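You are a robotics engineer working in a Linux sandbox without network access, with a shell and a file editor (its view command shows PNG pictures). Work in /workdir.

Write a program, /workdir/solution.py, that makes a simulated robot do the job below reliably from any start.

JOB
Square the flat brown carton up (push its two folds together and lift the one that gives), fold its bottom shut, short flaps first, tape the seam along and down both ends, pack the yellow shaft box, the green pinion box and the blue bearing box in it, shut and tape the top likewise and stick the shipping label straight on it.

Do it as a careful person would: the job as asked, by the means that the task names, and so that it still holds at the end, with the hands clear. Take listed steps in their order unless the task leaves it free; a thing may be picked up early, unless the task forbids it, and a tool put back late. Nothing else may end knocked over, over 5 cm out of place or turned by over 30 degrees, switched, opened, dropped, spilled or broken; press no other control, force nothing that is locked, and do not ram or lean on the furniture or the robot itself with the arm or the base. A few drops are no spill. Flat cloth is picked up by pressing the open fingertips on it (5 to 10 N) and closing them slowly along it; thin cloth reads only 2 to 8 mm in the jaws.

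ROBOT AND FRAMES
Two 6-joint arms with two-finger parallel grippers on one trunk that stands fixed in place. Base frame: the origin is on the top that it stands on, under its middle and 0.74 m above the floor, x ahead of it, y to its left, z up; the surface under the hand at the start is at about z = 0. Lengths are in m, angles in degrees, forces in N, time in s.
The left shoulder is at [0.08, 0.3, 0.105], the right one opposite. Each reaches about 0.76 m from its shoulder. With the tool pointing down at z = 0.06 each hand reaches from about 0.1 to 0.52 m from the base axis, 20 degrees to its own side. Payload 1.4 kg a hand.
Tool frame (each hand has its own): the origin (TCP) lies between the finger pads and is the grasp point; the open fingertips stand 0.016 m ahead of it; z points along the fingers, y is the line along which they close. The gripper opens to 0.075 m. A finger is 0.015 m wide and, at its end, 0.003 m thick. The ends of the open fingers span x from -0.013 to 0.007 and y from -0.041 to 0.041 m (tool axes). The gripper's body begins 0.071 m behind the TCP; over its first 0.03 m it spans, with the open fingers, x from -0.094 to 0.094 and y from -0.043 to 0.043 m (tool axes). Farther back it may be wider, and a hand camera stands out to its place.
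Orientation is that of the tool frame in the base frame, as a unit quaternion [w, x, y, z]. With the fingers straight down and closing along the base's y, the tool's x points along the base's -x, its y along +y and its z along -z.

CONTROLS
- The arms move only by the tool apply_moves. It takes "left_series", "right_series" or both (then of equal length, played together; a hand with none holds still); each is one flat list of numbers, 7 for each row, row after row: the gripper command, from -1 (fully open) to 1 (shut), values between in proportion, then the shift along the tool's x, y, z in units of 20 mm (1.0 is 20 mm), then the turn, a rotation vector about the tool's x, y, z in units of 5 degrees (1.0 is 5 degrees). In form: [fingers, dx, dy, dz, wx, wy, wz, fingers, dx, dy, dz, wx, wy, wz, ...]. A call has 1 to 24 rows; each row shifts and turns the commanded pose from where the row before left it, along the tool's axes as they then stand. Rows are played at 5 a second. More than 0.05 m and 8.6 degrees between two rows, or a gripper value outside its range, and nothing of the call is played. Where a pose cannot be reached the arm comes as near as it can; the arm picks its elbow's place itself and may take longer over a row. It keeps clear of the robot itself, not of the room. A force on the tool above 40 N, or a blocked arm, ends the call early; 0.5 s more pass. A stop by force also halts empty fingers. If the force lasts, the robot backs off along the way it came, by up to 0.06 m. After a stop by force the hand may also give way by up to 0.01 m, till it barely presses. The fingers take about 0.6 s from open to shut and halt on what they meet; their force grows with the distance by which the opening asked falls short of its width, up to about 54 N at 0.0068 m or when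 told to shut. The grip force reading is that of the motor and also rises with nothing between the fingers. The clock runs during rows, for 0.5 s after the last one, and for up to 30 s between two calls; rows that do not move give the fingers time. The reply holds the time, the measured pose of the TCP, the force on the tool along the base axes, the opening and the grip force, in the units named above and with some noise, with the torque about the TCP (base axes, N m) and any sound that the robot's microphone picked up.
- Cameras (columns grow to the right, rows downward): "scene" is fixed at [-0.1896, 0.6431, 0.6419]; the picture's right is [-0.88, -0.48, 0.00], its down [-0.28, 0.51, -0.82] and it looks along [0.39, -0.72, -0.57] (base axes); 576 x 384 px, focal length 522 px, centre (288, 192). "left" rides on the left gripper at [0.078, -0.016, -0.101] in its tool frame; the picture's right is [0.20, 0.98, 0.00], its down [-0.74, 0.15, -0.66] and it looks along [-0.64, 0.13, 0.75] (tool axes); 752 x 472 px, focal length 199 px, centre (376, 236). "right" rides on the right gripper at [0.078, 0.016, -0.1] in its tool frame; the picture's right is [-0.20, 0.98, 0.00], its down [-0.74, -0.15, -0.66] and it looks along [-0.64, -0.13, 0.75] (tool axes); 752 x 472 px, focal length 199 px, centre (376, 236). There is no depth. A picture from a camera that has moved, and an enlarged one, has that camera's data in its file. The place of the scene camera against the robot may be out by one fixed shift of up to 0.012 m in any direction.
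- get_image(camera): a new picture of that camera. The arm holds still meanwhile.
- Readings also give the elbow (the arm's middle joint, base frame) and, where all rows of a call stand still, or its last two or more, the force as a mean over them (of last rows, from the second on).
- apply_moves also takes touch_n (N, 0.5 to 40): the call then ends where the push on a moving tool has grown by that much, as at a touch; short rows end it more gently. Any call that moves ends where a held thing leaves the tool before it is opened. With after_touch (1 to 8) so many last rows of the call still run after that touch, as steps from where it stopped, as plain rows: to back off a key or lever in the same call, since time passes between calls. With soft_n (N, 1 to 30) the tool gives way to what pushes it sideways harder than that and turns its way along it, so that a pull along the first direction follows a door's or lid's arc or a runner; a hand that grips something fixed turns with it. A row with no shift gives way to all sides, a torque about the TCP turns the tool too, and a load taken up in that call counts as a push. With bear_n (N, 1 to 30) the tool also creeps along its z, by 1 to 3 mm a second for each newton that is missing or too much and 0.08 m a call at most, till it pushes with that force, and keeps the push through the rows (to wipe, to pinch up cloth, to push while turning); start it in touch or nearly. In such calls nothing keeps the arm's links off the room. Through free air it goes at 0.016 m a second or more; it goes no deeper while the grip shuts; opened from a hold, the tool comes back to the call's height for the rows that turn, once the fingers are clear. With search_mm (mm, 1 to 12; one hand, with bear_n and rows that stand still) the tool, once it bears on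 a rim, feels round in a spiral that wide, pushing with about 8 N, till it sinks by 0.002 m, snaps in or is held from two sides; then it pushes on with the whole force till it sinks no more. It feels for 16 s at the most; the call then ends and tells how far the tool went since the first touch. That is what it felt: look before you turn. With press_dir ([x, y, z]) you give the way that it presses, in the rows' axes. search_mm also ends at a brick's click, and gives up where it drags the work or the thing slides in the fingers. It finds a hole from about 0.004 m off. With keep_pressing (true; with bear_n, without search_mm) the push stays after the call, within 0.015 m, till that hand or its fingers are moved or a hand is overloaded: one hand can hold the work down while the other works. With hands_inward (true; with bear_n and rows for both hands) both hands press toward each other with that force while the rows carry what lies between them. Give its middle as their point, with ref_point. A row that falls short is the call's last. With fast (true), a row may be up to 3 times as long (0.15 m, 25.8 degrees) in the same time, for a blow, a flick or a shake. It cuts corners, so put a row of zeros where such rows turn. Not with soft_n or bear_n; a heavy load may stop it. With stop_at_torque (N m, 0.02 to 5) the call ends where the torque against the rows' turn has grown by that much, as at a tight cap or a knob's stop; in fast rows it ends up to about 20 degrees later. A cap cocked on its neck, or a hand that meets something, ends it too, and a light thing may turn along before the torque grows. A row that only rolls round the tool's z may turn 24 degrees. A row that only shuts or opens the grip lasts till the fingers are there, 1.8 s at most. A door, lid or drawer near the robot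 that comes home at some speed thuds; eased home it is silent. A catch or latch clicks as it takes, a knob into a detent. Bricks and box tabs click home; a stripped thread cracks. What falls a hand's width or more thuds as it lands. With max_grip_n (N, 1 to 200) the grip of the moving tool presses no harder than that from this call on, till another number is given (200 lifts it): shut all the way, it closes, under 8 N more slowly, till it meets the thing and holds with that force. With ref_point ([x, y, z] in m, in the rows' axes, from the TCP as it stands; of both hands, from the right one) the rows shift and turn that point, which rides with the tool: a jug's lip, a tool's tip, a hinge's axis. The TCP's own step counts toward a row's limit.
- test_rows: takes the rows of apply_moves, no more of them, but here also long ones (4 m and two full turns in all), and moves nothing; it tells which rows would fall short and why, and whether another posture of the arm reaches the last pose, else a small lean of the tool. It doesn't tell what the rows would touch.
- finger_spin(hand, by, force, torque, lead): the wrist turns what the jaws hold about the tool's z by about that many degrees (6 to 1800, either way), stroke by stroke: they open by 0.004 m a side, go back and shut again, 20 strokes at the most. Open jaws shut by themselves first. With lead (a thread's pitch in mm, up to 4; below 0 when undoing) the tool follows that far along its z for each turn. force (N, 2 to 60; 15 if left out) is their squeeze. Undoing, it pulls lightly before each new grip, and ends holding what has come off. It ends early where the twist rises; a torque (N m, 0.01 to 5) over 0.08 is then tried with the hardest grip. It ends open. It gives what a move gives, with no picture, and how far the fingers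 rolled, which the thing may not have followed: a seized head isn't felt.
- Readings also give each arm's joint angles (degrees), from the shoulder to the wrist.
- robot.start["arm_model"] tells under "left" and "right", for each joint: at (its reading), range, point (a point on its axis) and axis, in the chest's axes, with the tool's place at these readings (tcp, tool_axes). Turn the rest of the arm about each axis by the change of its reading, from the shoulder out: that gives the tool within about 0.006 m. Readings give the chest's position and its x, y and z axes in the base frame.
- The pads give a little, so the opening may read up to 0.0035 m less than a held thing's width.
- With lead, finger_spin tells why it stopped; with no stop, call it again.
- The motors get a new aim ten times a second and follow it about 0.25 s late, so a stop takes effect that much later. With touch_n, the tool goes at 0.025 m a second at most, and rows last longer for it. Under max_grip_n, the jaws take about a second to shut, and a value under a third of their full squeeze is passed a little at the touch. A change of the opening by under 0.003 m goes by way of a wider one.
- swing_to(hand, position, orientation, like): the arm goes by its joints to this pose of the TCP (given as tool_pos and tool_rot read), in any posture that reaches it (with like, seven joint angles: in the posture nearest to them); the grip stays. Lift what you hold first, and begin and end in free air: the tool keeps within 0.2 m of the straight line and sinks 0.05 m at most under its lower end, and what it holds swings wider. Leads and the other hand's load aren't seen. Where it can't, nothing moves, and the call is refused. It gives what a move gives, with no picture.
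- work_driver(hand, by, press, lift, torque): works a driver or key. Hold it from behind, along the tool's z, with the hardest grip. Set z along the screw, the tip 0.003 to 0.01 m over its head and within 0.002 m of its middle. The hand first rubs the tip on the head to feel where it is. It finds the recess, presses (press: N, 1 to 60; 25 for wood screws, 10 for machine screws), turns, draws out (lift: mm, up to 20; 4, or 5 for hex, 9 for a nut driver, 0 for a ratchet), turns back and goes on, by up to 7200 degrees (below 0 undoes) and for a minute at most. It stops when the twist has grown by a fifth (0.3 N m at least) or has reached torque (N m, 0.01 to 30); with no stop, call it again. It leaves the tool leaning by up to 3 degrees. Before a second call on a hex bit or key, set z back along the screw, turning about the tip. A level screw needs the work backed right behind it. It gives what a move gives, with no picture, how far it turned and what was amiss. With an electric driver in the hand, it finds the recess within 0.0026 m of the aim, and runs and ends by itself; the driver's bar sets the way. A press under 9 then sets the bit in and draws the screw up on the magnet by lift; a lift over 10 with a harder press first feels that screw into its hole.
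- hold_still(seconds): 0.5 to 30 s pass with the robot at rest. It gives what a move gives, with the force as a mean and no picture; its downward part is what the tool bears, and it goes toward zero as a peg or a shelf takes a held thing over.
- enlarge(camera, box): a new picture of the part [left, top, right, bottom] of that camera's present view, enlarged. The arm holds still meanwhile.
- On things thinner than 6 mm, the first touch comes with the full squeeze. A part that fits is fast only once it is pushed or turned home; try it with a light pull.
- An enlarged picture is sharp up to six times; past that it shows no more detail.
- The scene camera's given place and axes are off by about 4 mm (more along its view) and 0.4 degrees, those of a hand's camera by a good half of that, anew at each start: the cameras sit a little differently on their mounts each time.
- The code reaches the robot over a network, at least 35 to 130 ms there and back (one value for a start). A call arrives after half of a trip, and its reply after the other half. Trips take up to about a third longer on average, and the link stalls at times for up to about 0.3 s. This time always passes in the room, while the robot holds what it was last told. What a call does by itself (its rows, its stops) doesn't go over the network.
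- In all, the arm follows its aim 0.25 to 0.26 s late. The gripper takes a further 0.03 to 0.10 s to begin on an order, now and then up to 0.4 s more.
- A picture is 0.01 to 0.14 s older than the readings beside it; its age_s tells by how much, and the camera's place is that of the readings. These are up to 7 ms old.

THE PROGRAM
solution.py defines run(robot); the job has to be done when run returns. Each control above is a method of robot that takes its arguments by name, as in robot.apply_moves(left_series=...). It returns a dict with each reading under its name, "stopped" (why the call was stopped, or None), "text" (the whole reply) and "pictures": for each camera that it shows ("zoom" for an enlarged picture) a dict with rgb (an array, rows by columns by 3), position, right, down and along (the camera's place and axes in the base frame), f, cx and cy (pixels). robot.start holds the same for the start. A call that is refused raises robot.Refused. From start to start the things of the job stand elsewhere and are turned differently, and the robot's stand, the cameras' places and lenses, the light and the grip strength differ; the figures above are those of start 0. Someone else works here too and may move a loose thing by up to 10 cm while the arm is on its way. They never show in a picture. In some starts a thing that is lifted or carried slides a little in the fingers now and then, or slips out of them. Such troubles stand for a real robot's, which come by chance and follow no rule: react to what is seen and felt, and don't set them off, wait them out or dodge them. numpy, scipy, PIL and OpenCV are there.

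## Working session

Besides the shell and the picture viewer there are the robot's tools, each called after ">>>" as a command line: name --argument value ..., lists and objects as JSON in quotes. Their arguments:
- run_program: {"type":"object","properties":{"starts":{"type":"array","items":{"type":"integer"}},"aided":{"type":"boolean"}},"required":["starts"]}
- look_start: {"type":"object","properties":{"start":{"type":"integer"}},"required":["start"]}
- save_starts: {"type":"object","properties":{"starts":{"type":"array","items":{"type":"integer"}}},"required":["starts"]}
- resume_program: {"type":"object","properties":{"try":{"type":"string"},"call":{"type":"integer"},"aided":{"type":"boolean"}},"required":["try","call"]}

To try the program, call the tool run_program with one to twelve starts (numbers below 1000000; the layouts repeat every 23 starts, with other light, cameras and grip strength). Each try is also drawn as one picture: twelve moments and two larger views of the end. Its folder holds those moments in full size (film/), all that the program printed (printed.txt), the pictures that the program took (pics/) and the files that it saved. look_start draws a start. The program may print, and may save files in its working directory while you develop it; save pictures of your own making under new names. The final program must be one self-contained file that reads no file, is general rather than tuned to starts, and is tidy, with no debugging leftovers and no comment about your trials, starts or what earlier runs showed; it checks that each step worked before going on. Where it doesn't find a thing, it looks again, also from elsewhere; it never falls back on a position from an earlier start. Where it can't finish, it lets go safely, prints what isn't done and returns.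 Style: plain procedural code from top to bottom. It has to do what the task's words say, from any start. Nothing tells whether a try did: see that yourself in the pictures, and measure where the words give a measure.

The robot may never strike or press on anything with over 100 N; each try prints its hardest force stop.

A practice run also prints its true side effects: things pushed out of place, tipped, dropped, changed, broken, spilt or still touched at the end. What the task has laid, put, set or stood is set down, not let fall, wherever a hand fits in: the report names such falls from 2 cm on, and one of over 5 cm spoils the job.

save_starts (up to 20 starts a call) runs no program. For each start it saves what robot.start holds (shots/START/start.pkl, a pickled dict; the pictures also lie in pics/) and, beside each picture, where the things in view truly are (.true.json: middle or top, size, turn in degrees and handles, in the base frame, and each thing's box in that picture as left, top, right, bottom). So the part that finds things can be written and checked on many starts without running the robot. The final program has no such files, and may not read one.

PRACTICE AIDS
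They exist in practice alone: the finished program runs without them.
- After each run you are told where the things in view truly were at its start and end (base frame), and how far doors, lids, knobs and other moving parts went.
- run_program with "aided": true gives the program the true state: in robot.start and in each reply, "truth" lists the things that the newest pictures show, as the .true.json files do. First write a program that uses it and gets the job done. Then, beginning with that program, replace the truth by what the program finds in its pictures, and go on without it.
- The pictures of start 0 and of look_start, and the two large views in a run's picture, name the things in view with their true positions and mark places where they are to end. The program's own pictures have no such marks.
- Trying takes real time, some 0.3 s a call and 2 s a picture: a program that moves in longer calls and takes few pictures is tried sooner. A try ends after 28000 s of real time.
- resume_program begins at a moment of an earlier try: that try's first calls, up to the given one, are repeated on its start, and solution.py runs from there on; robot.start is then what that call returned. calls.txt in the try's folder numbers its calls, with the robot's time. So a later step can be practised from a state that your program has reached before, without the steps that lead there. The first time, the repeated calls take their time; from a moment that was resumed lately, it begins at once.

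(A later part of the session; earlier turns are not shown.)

>>> run_program --starts '[4,8,17,13]' --aided true

```text
start 4: the program ran to its end; ended at 851 s after 525 calls; force stops 0; side effects: none; picture: runs/062_start4/film.png
truly, at the start (base frame, m): flat brown carton middle [0.184, 0.192, 0.002], turned 97.0 degrees; yellow shaft box middle [0.103, -0.1, 0.017], turned -80.0 degrees; flat brown carton inside top [0.229, 0.198, 0.089], turned 97.0 degrees; blue bearing box middle [0.215, -0.051, 0.01], turned 134.0 degrees; shipping label middle [0.001, 0.66, 0.075], turned 103.0 degrees; flat brown carton front bottom flap middle [0.277, 0.204, 0.002], turned to 0.0 degrees (shut 90.0, open 0.0); flat brown carton back bottom flap middle [0.255, 0.372, 0.012], turned to 0.0 degrees (shut 90.0, open 0.0); flat brown carton left bottom flap middle [0.278, 0.169, 0.009], turned to 0.0 degrees (shut 90.0, open 0.0); flat brown carton back wall middle [0.162, 0.36, 0.012], turned to 178.0 degrees (shut 90.0, open 0.0); flat brown carton left wall middle [0.189, 0.157, 0.009], turned to 2.0 degrees (shut 90.0, open 0.0); flat brown carton front top flap middle [0.091, 0.18, 0.002], turned to 0.0 degrees (shut 90.0, open 0.0); flat brown carton back top flap middle [0.069, 0.348, 0.012], turned to 0.0 degrees (shut 90.0, open 0.0); flat brown carton left top flap middle [0.1, 0.145, 0.009], turned to 0.0 degrees (shut 90.0, open 0.0)
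truly, at the end (base frame, m): flat brown carton middle [0.268, -0.081, 0.052], turned -153.0 degrees; shipping label middle [0.237, -0.045, 0.105], turned -63.0 degrees; flat brown carton front top flap middle [0.248, -0.042, 0.103], turned to 90.2 degrees (shut 90.0, open 0.0); flat brown carton left top flap middle [0.298, 0.031, 0.099], turned to 89.9 degrees (shut 90.0, open 0.0); flat brown carton back top flap middle [0.206, 0.034, 0.103], turned to 90.0 degrees (shut 90.0, open 0.0); flat brown carton right top flap middle [0.157, -0.039, 0.099], turned to 89.9 degrees (shut 90.0, open 0.0); flat brown carton left wall middle [0.336, 0.051, 0.052], turned to 88.9 degrees (shut 90.0, open 0.0); flat brown carton front bottom flap middle [0.248, -0.042, 0.002], turned to 90.0 degrees (shut 90.0, open 0.0); flat brown carton back wall middle [0.187, 0.073, 0.052], turned to 91.1 degrees (shut 90.0, open 0.0); flat brown carton right wall middle [0.118, -0.059, 0.052], turned to 88.9 degrees (shut 90.0, open 0.0)
truly, parts that move: flat brown carton front bottom flap turns from 90 (shut) to 0 (open) degrees: 0 at the start, 0 to 90.3 on the way, 90 at the end; flat brown carton back bottom flap turns from 90 (shut) to 0 (open) degrees: 0 at the start, -0.1 to 90.3 on the way, 90 at the end; flat brown carton left bottom flap turns from 90 (shut) to 0 (open) degrees: 0 at the start, 0 to 147.9 on the way, 89.7 at the end; flat brown carton back wall turns from 90 (shut) to 0 (open) degrees: 178 at the start, 45 to 178 on the way, 91.1 at the end; flat brown carton left wall turns from 90 (shut) to 0 (open) degrees: 2 at the start, 2 to 135 on the way, 88.9 at the end; flat brown carton front top flap turns from 90 (shut) to 0 (open) degrees: 0 at the start, -1.4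 to 90.3 on the way, 90.2 at the end; flat brown carton back top flap turns from 90 (shut) to 0 (open) degrees: 0 at the start, -1.6 to 90.3 on the way, 90 at the end; flat brown carton left top flap turns from 90 (shut) to 0 (open) degrees: 0 at the start, 0 to 124.5 on the way, 89.9 at the end

start 8: the program ran to its end; ended at 553 s after 365 calls; force stops 0; side effects: none; picture: runs/062_start8/film.png
truly, at the start (base frame, m): flat brown carton middle [0.235, 0.155, 0.002], turned 90.0 degrees; yellow shaft box middle [0.077, -0.152, 0.017], turned -17.0 degrees; flat brown carton inside top [0.28, 0.155, 0.089], turned 90.0 degrees; green pinion box middle [0.214, -0.155, 0.015], turned -161.0 degrees; blue bearing box middle [0.182, -0.001, 0.01], turned -172.0 degrees; shipping label middle [0.092, 0.55, 0.075], turned 90.0 degrees; flat brown carton back bottom flap middle [0.329, 0.325, 0.012], turned to 0.0 degrees (shut 90.0, open 0.0); flat brown carton front bottom flap middle [0.329, 0.155, 0.002], turned to 0.0 degrees (shut 90.0, open 0.0); flat brown carton back wall middle [0.235, 0.325, 0.012], turned to 178.0 degrees (shut 90.0, open 0.0); flat brown carton left bottom flap middle [0.325, 0.12, 0.009], turned to 0.0 degrees (shut 90.0, open 0.0); flat brown carton left wall middle [0.235, 0.12, 0.009], turned to 2.0 degrees (shut 90.0, open 0.0); flat brown carton back top flap middle [0.141, 0.325, 0.012], turned to 0.0 degrees (shut 90.0, open 0.0); flat brown carton front top flap middle [0.141, 0.155, 0.002], turned to 0.0 degrees (shut 90.0, open 0.0); flat brown carton left top flap middle [0.145, 0.12, 0.009], turned to 0.0 degrees (shut 90.0, open 0.0); red tape gun middle [0.28, 0.636, 0.029], turned -82.0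 degrees; label feeder middle [0.059, 0.55, 0.038], turned 90.0 degrees
truly, at the end (base frame, m): yellow shaft box middle [0.26, -0.369, 0.017], turned -180.0 degrees; green pinion box middle [0.262, -0.295, 0.015], turned -179.0 degrees; blue bearing box middle [0.329, -0.221, 0.01], turned -180.0 degrees; shipping label middle [0.092, 0.55, 0.075], turned 90.0 degrees
truly, parts that move: flat brown carton back bottom flap turns from 90 (shut) to 0 (open) degrees: 0 at the start, 0 to 90.3 on the way, 15.9 at the end; flat brown carton front bottom flap turns from 90 (shut) to 0 (open) degrees: 0 at the start, 0 to 90.3 on the way, 53.5 at the end; flat brown carton back wall turns from 90 (shut) to 0 (open) degrees: 178 at the start, 45 to 178 on the way, 92.3 at the end; flat brown carton left bottom flap turns from 90 (shut) to 0 (open) degrees: 0 at the start, 0 to 148.1 on the way, 88.9 at the end; flat brown carton left wall turns from 90 (shut) to 0 (open) degrees: 2 at the start, 2 to 135 on the way, 87.7 at the end; flat brown carton back top flap turns from 90 (shut) to 0 (open) degrees: 0 at the start, -5.3 to 1.5 on the way, 1.5 at the end; flat brown carton front top flap turns from 90 (shut) to 0 (open) degrees: 0 at the start, -3.2 to 9.3 on the way, 0 at the end; flat brown carton left top flap turns from 90 (shut) to 0 (open) degrees: 0 at the start, 0 to 2.3 on the way, 1.1 at the end

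start 17: the program ran to its end; ended at 453 s after 312 calls; force stops 0; side effects: none; picture: runs/062_start17/film.png
truly, at the start (base frame, m): yellow shaft box middle [0.15, -0.211, 0.017], turned 100.0 degrees; flat brown carton inside top [0.23, 0.155, 0.089], turned 90.0 degrees; green pinion box middle [0.253, -0.086, 0.015], turned 151.0 degrees; blue bearing box middle [0.152, -0.046, 0.01], turned 171.0 degrees; shipping label middle [0.042, 0.55, 0.075], turned 90.0 degrees; flat brown carton back bottom flap middle [0.279, 0.325, 0.012], turned to 0.0 degrees (shut 90.0, open 0.0); flat brown carton front bottom flap middle [0.279, 0.155, 0.002], turned to 0.0 degrees (shut 90.0, open 0.0); flat brown carton back wall middle [0.185, 0.325, 0.012], turned to 178.0 degrees (shut 90.0, open 0.0); flat brown carton left bottom flap middle [0.275, 0.12, 0.009], turned to 0.0 degrees (shut 90.0, open 0.0); flat brown carton left wall middle [0.185, 0.12, 0.009], turned to 2.0 degrees (shut 90.0, open 0.0); flat brown carton back top flap middle [0.091, 0.325, 0.012], turned to 0.0 degrees (shut 90.0, open 0.0); flat brown carton front top flap middle [0.091, 0.155, 0.002], turned to 0.0 degrees (shut 90.0, open 0.0); flat brown carton left top flap middle [0.095, 0.12, 0.009], turned to 0.0 degrees (shut 90.0, open 0.0); red tape gun middle [0.23, 0.636, 0.029], turned -82.0 degrees
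truly, at the end (base frame, m): flat brown carton middle [0.983, 0.027, -0.565], turned 143.0 degrees; yellow shaft box middle [0.259, -0.371, 0.017], turned 0.0 degrees; green pinion box middle [0.3, -0.297, 0.015], turned -90.0 degrees; blue bearing box middle [0.25, -0.2, 0.01], turned -166.0 degrees; shipping label middle [0.042, 0.55, 0.075], turned 90.0 degrees
truly, parts that move: flat brown carton back bottom flap turns from 90 (shut) to 0 (open) degrees: 0 at the start, -1.2 to 90.3 on the way, 53.2 at the end; flat brown carton front bottom flap turns from 90 (shut) to 0 (open) degrees: 0 at the start, 0 to 90.3 on the way, 90.3 at the end; flat brown carton back wall turns from 90 (shut) to 0 (open) degrees: 178 at the start, 45 to 178 on the way, 92.3 at the end; flat brown carton left bottom flap turns from 90 (shut) to 0 (open) degrees: 0 at the start, 0 to 147.2 on the way, 90 at the end; flat brown carton left wall turns from 90 (shut) to 0 (open) degrees: 2 at the start, 2 to 135 on the way, 87.7 at the end; flat brown carton back top flap turns from 90 (shut) to 0 (open) degrees: 0 at the start, -1.3 to 0 on the way, -0.2 at the end; flat brown carton front top flap turns from 90 (shut) to 0 (open) degrees: 0 at the start, -1.3 to 6.4 on the way, 6.4 at the end; flat brown carton left top flap turns from 90 (shut) to 0 (open) degrees: 0 at the start, 0 to 2.8 on the way, 1.2 at the end

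start 13: the program ran to its end; ended at 817 s after 495 calls; force stops 0; side effects: none; picture: runs/062_start13/film.png
truly, at the start (base frame, m): yellow shaft box middle [0.288, -0.213, 0.017], turned 74.0 degrees; flat brown carton inside top [0.23, 0.155, 0.089], turned 90.0 degrees; green pinion box middle [0.194, -0.046, 0.015], turned 143.0 degrees; blue bearing box middle [0.135, -0.189, 0.01], turned -52.0 degrees; shipping label middle [0.042, 0.55, 0.075], turned 90.0 degrees; flat brown carton back bottom flap middle [0.279, 0.325, 0.012], turned to 0.0 degrees (shut 90.0, open 0.0); flat brown carton front bottom flap middle [0.279, 0.155, 0.002], turned to 0.0 degrees (shut 90.0, open 0.0); flat brown carton back wall middle [0.185, 0.325, 0.012], turned to 178.0 degrees (shut 90.0, open 0.0); flat brown carton left bottom flap middle [0.275, 0.12, 0.009], turned to 0.0 degrees (shut 90.0, open 0.0); flat brown carton left wall middle [0.185, 0.12, 0.009], turned to 2.0 degrees (shut 90.0, open 0.0); flat brown carton back top flap middle [0.091, 0.325, 0.012], turned to 0.0 degrees (shut 90.0, open 0.0); flat brown carton front top flap middle [0.091, 0.155, 0.002], turned to 0.0 degrees (shut 90.0, open 0.0); red tape gun middle [0.23, 0.636, 0.029], turned -82.0 degrees; flat brown carton left top flap middle [0.095, 0.12, 0.009], turned to 0.0 degrees (shut 90.0, open 0.0)
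truly, at the end (base frame, m): flat brown carton middle [0.277, -0.085, 0.052], turned -154.0 degrees; shipping label middle [0.252, -0.049, 0.105], turned -64.0 degrees; flat brown carton front top flap middle [0.258, -0.046, 0.103], turned to 89.9 degrees (shut 90.0, open 0.0); flat brown carton left top flap middle [0.308, 0.025, 0.099], turned to 89.7 degrees (shut 90.0, open 0.0); flat brown carton back top flap middle [0.215, 0.03, 0.103], turned to 90.0 degrees (shut 90.0, open 0.0); flat brown carton right top flap middle [0.165, -0.042, 0.099], turned to 89.7 degrees (shut 90.0, open 0.0); flat brown carton left wall middle [0.346, 0.045, 0.052], turned to 88.0 degrees (shut 90.0, open 0.0); flat brown carton back wall middle [0.196, 0.068, 0.052], turned to 92.0 degrees (shut 90.0, open 0.0); flat brown carton right wall middle [0.127, -0.062, 0.052], turned to 88.0 degrees (shut 90.0, open 0.0)
truly, parts that move: flat brown carton back bottom flap turns from 90 (shut) to 0 (open) degrees: 0 at the start, -0.3 to 90.3 on the way, 90 at the end; flat brown carton front bottom flap turns from 90 (shut) to 0 (open) degrees: 0 at the start, 0 to 90.3 on the way, 90 at the end; flat brown carton back wall turns from 90 (shut) to 0 (open) degrees: 178 at the start, 45 to 178 on the way, 92 at the end; flat brown carton left bottom flap turns from 90 (shut) to 0 (open) degrees: 0 at the start, 0 to 147.4 on the way, 89.8 at the end; flat brown carton left wall turns from 90 (shut) to 0 (open) degrees: 2 at the start, 2 to 135 on the way, 88 at the end; flat brown carton back top flap turns from 90 (shut) to 0 (open) degrees: 0 at the start, -1.1 to 90.3 on the way, 90 at the end; flat brown carton front top flap turns from 90 (shut) to 0 (open) degrees: 0 at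 the start, 0 to 89.9 on the way, 89.9 at the end; flat brown carton left top flap turns from 90 (shut) to 0 (open) degrees: 0 at the start, 0 to 127.8 on the way, 89.7 at the end
```

```bash
cd /workdir && wc -l src/*.py && cat src/parts.txt 2>/dev/null; cat mk.sh lg.sh
```

```text
    40 src/aid.py
    78 src/calibrate.py
   192 src/carton.py
   126 src/dbg.py
    28 src/dbgtail.py
   128 src/fit.py
   181 src/kin.py
    79 src/label.py
    68 src/main.py
   413 src/motion.py
    92 src/pictures.py
   239 src/see.py
   120 src/shapes.py
   277 src/steps.py
   199 src/tape.py
  2260 total
#!/bin/bash
# usage: mk.sh exp.py [run call] -> solution.py = lib + debug + experiment (+ state saved at that call)
cd /workdir
cat $(cat parts.txt) src/dbg.py "$1" src/dbgtail.py > solution.py
if [ -n "$2" ]; then python3 - "$2" "$3" >> solution.py <<'P'
import sys,glob,pickle,base64,zlib
s=pickle.load(open(sorted(glob.glob(f'runs/{sys.argv[1]}*/snaps.pkl'))[-1],'rb'))[int(sys.argv[2])]
print('SAVED =',repr(base64.b64encode(zlib.compress(s)).decode()))
P
fi
python3 -c "import ast;ast.parse(open('/workdir/solution.py').read())"
date +%T
#!/bin/bash
# lg.sh RUN_startN [from] [to] : short log
f=$(ls -d /workdir/runs/$1* | head -1); [ -d /workdir/runs/$1 ] && f=/workdir/runs/$1
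sed -n "/${2:-.}/,/${3:-NOTHING}/p" $f/log.txt | sed -E 's/ ([lr])\[[^]]*\] e\[/ \1[/g; s/ F\[[^]]*\]//g; s/s\/[0-9]+\]/]/; s/ [bt]\[(-?[0-4]\??,?){4}\]//g; s/0\.([0-9])/.\1/g; s/^ +/ /' | grep -v "^ option\|^ track" | cut -c1-${W:-130}
```

```bash
cd /workdir && cat src/tape.py src/main.py
```

```text
# ---------------------------------------------------------------- taping

def seam_frame():
    """In the middle of the carton's upper face, x along the seam and away from the robot."""
    K = CARTON["K"]
    return flat_pose(K[0, 3], K[1, 3], wrap(bearing(K[:3, 0]), 180), K[2, 3] + (HEIGHT + CARD) / 2)


def gun_hold(G):
    """How to hold the gun where it lies: from straight above, or leaning outward as far as the reach asks for."""
    holds = GUN_HOLD @ pose(R=rot(Y, -np.arange(0, 41, 4)))
    return holds[np.argmax(np.minimum(inverse(STATE["taper"], G @ holds)[1], 14))]


def gun_lifted(T):
    inward = heading(bearing(arm_base(STATE["taper"]) - T[:3, 3]))
    return shifted(T, np.outer((0.025, 0.09), Z) + np.outer((0.01, 0.07), inward))


def take_gun():
    hand = STATE["taper"]
    GRIP[hand] = 0.075
    for _ in range(3):
        seen = PLACE[GUN]
        travel(hand, raised(hand, seen @ gun_hold(seen), 0.07))
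        if still_there(GUN, hand):
            break
    STATE["gun hold"] = gun_hold(PLACE[GUN])
    STATE.setdefault("gun home", PLACE[GUN])
    T = PLACE[GUN] @ STATE["gun hold"]
    GRIP[hand] = 0.06
    go(hand, [raised(hand, T, 0.06), shifted(T, 0.025 * Z), T], 0.08)
    jaws(hand, 0.0, max_grip_n=200)
    if abs(opening(hand) - 0.022) > 0.006:
        raise Slipped("the tape gun is not in the fingers")
    carrying(hand, carried(inv(STATE["gun hold"]), GUN_BALLS), 3.9)
    del WORLD[GUN]
    go(hand, gun_lifted(T), 0.08)


def put_gun_back():
    hand, T = STATE["taper"], STATE["gun home"] @ STATE["gun hold"]
    low, high = gun_lifted(T)
    travel(hand, high)
    go(hand, [low, shifted(T, 0.006 * Z)], 0.08)
    carrying(hand)
    go(hand, T, 0.02)
    jaws(hand, 0.06)
    go(hand, [shifted(T, 0.025 * Z), raised(hand, T, 0.07)])
    put(GUN, STATE.pop("gun home"))


def gun_pose(S, x, z, lean, ahead=0.0, up=0.0):
    """The command that brings the roller to a place in the seam's plane and lets it press ahead and upward."""
    T = S @ pose((x, 0, z), rot(Y, -lean) @ np.column_stack([-X, Z, Y])) @ STATE["gun hold"]
    return pressing(STATE["taper"], T, (at(S, (x, 0, z)), S[:3, :3] @ (ahead, 0, up)))


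# The roller's way: place along the seam, height over it, the handle's slope, and the push ahead and upward.
# It rounds the carton's edges with little force, for there the soft arm lets it run away.
OUT = LENGTH / 2 + CARD + ROLLER
ONTO_THE_END = [(-OUT - 0.025, -0.042, 76, 0, 0), (-OUT, -0.042, 76, 1, 0), (-OUT, -0.042, 76, 6.5, 0)]
UP_THE_END = [(-OUT, -0.004, 76, 6.5, 0.5), (-OUT, 0.002, 76, 3.5, 0.5), (-OUT, 0.016, 76, 3.5, 0.3)]
OVER_THE_EDGE = [(-OUT + 0.028, ROLLER, 76, 0, -1), (-OUT + 0.028, ROLLER, 76, 0.3, -6.5), (-0.082, ROLLER, 77, 0.5, -7)]
ALONG_THE_SEAM = [(-0.06, ROLLER, 77, 0.5, -7), (0, ROLLER, 68, 0.5, -7), (0.06, ROLLER, 54, 0.5, -7), (0.12, ROLLER, 40, 0.3, -6.5)]
DOWN_THE_END = [(OUT - ROLLER, ROLLER, 35, 0, -2.5), (OUT + 0.008, 0.004, 32, 0, -1), (OUT + 0.006, -0.012, 28, 0, -0.5),
                (OUT, -0.014, 25, -6.5, -0.5), (OUT, -0.048, 27, -6.5, -0.5)]
CUT_OFF = [(OUT, -0.046, slope, -4, 0) for slope in (45, 53, 60, 66)]


def swept(S, way):
    """The balls that the arm with the gun fills on a way."""
    hand = STATE["taper"]
    poses = np.array([gun_pose(S, *step[:3]) for step in way])
    return arm_balls(hand, inverse(hand, poses)[0], gripper_balls(hand)).reshape(-1, 4)


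def roller():
    return (inv(seam_frame()) @ tool(STATE["taper"]) @ inv(STATE["gun hold"]))[:3, 3]


def holding(T, ahead=0.0):
    """The command with which the free hand holds the carton down against the roller's push."""
    return pressing(STATE["packer"], T, (at(T, TIP), -14 * Z - 0.5 * ahead * seam_frame()[:3, 0]))


def roll(way, held):
    """Lead the gun along a way, steering it back to the seam, while the other hand keeps pressing. Returns what was heard."""
    heard = ""
    for step in way:
        S = seam_frame() @ pose(STATE["steer"] * Y)
        for _ in range(2):
            stopped = move({STATE["taper"]: gun_pose(S, *step), STATE["packer"]: holding(held, step[3])}, 0.05, 22)
            heard += STATE["reply"].get("heard", "")
            gunlog(step)  # DBG
            if not stopped:
                break
        STATE["steer"] = np.clip(STATE["steer"] - 0.5 * roller()[1], -0.012, 0.012)
    return heard


def hold_down(spots, towards, width, way):
    """Press the free hand's open fingers on the carton, where the gun will pass them by. Returns the pose that touches."""
    hand, S = STATE["packer"], seam_frame()
    k, toward, tilt = grid(range(len(spots)), towards, np.arange(10, 61, 5))
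    options = S @ touching(np.array(spots)[k], pointing(toward, tilt, 0), -Z, width)
    above = 0.03 if CARTON[upper_end()][1] > 80 else 0.065
    blocks = [carton_at(**{upper_end(): [90] * 4}) + things("carton")] * 2
    high, low = best_option(hand, np.stack([shifted(options, above * Z), options], 1), width, blocks,
                            [swept(S, way) + (0, 0, 0, 0.015)] * 2, tilt / 150)
    GRIP[hand] = width
    travel(hand, high)
    if above > 0.03:
        carton_stayed()
    go(hand, [low, holding(low)], 0.06)
    set_carton(**{upper_end(): [90] * 4})
    sh("hold", [hand])  # DBG
    return low


def lay_tape():
    holder, STATE["steer"] = STATE["packer"], 0.0
    held = hold_down([(0.088, 0, 0)], np.arange(-35, 36, 5), 0.075, ONTO_THE_END + UP_THE_END + OVER_THE_EDGE)
    roll(ONTO_THE_END + UP_THE_END + OVER_THE_EDGE, held)
    go(holder, [held, shifted(held, 0.03 * Z)], 0.08)
    held = hold_down([(x, -0.063, 0) for x in (-0.03, 0, 0.03)], np.arange(70, 111, 10), 0.06, OVER_THE_EDGE + ALONG_THE_SEAM + DOWN_THE_END)
    roll(ALONG_THE_SEAM + DOWN_THE_END, held)
    for step in CUT_OFF:
        if "snap" in roll([step], held):
            break
    roll([(OUT + 0.05, -0.06, step[2], 0, 0), (OUT + 0.05, 0.03, 58, 0, 0)], held)
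    go(holder, [held, shifted(held, 0.03 * Z)], 0.08)


def with_gun(*actions):
    """Do some things with the gun in the hand, taking it up again whenever it slips out on the way."""
    hand = STATE["taper"]
    for action in actions:
        for tries_left in (3, 2, 1, 0):
            try:
                if not WEIGHT[hand]:
                    take_gun()
                action()
                break
            except Slipped:
                lost(GUN, hand)
                if not tries_left or action is lay_tape:
                    raise


def bare_length():
    """How much of the seam and of the walls below its ends shows no tape. Taped card is richer in colour."""
    S, end = seam_frame(), LENGTH / 2 + CARD
    along, across = np.arange(-end - 0.04, end + 0.04, 0.002), np.linspace(-0.07, 0.07, 71)
    below = np.maximum(np.abs(along) - end, 0)
    track = np.stack(np.broadcast_arrays(np.clip(along, -end, end)[:, None], across, -below[:, None]), -1)
    pictures = [look(STATE["taper"], at(S, (0.27, 0.12, 0.12)), at(S, (0.1, 0, -0.03))),
                look(STATE["packer"], at(S, (-0.25, -0.12, 0.12)), at(S, (-0.1, 0, -0.03)))]
    taped = np.abs(np.abs(along) - end) < 0.01
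    for picture in pictures + overview():
        strip = sampled(picture, at(S, track))
        richness = np.log((strip["rgb"][..., 0] + 1.0) / (strip["rgb"][..., 2] + 1.0))
        plain = np.median(richness[:, np.abs(across) > 0.045], 1)
        sides = [np.median(richness[:, np.abs(across - y) < 0.005], 1) for y in (-0.007, 0.007)]
        facing_it = (below == 0) | (np.sign(along) * at(inv(S), picture["pose"][:3, 3])[0] > end + 0.02)
        taped |= facing_it & (plain > 0.2) & (np.minimum(*sides) > plain + 0.2)
    print("   tape", "".join("#" if t else "." for t in taped[::3]))  # DBG
    return 0.002 * np.count_nonzero(~taped)


def tape_seam():
    """Lay a strip along the seam, and another one if that has left a gap."""
    for _ in range(3):
        bring(level_pose(SEAM_HEADING))
        with_gun(lambda: travel(STATE["taper"], gun_pose(seam_frame(), -OUT - 0.04, 0, 76)), lay_tape, put_gun_back)
        mark("tape laid")  # DBG
        see_carton()
        if bare_length() < 0.01:
            return
    raise Trouble("the tape does not cover the seam")


def fold_shut():
    """Short flaps first, then the long ones, which stay half up until they are taped."""
    for _ in range(5):
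        flaps = CARTON[upper_end()]
        if min(flaps[0::2]) < 70:
            bring(level_pose(SEAM_HEADING if upper_end() == "top" else 90))
            crease_short_flaps()
        elif min(flaps[1::2]) < 40:
            bring(level_pose(SEAM_HEADING))
            crease_long_flaps()
        else:
            return
        see_carton()
        mark("flaps")  # DBG
    raise Trouble("the flaps do not stay down")


# ---------------------------------------------------------------- the job

def stand_bottom_up():
    turn_over(lying_pose(), lying_pose() @ pose(R=rot(X, -90)))


def stand_upright():
    """End over end, in two goes."""
    R = STATE.setdefault("bottom up", level_pose(0)[:3, :3])
    turn_over(pose(WORK, rot(Z, SEAM_HEADING) @ R), pose(WORK + 0.042 * X, rot(Y, 90) @ R), pose(WORK, rot(Z, SEAM_HEADING) @ rot(Y, 180) @ R))


def let_go():
    """Take the hands off the work and put down what they hold."""
    draw_back()
    if len(LOAD[STATE["packer"]]):
        set_box_down(*STATE["picked"])
    if "gun home" in STATE:
        with_gun(put_gun_back)
    for hand in SIDE:
        travel(hand, rest_pose(hand))


STEPS = [("find the things", survey),
         ("set the small boxes aside", clear_the_middle),
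         ("square the carton up", square_up),
         ("stand it bottom up", stand_bottom_up),
         ("fold the bottom shut", fold_shut),
         ("tape the bottom", tape_seam),
         ("stand it upright", stand_upright),
         ("pack the boxes", pack),
         ("fold the top shut", fold_shut),
         ("tape the top", tape_seam),
         ("stick the label on", stick_label)]


def attempt(what, step):
    """Do a step; when it goes wrong, let go, look again and begin it anew. Tells whether it got done."""
    troubles = Trouble, STATE["robot"].Refused
    for tried in range(4):
        try:
            if tried and step is not survey:
                see_carton()
            step()
            return True
        except troubles as trouble:
            print(f"Could not {what}: {trouble}.")
            import traceback; print("      at", *[f"{f.name}:{f.lineno}" for f in traceback.extract_tb(trouble.__traceback__)][1:])  # DBG
            mark("trouble")  # DBG
            if tried >= STATE.get("patience", 9): return False  # DBG
        try:
            let_go()
        except troubles as trouble:
            print(f"Could not let go: {trouble}.")
    return False


def run(robot):
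    connect(robot)
    STATE.update(taper="left", packer="right", packed=set())
    for k, (what, step) in enumerate(STEPS):
        if not attempt(what, step):
            print("Not done:", ", ".join(what for what, _ in STEPS[k:]))
            return
        mark(what)  # DBG
    print("Done.")
```

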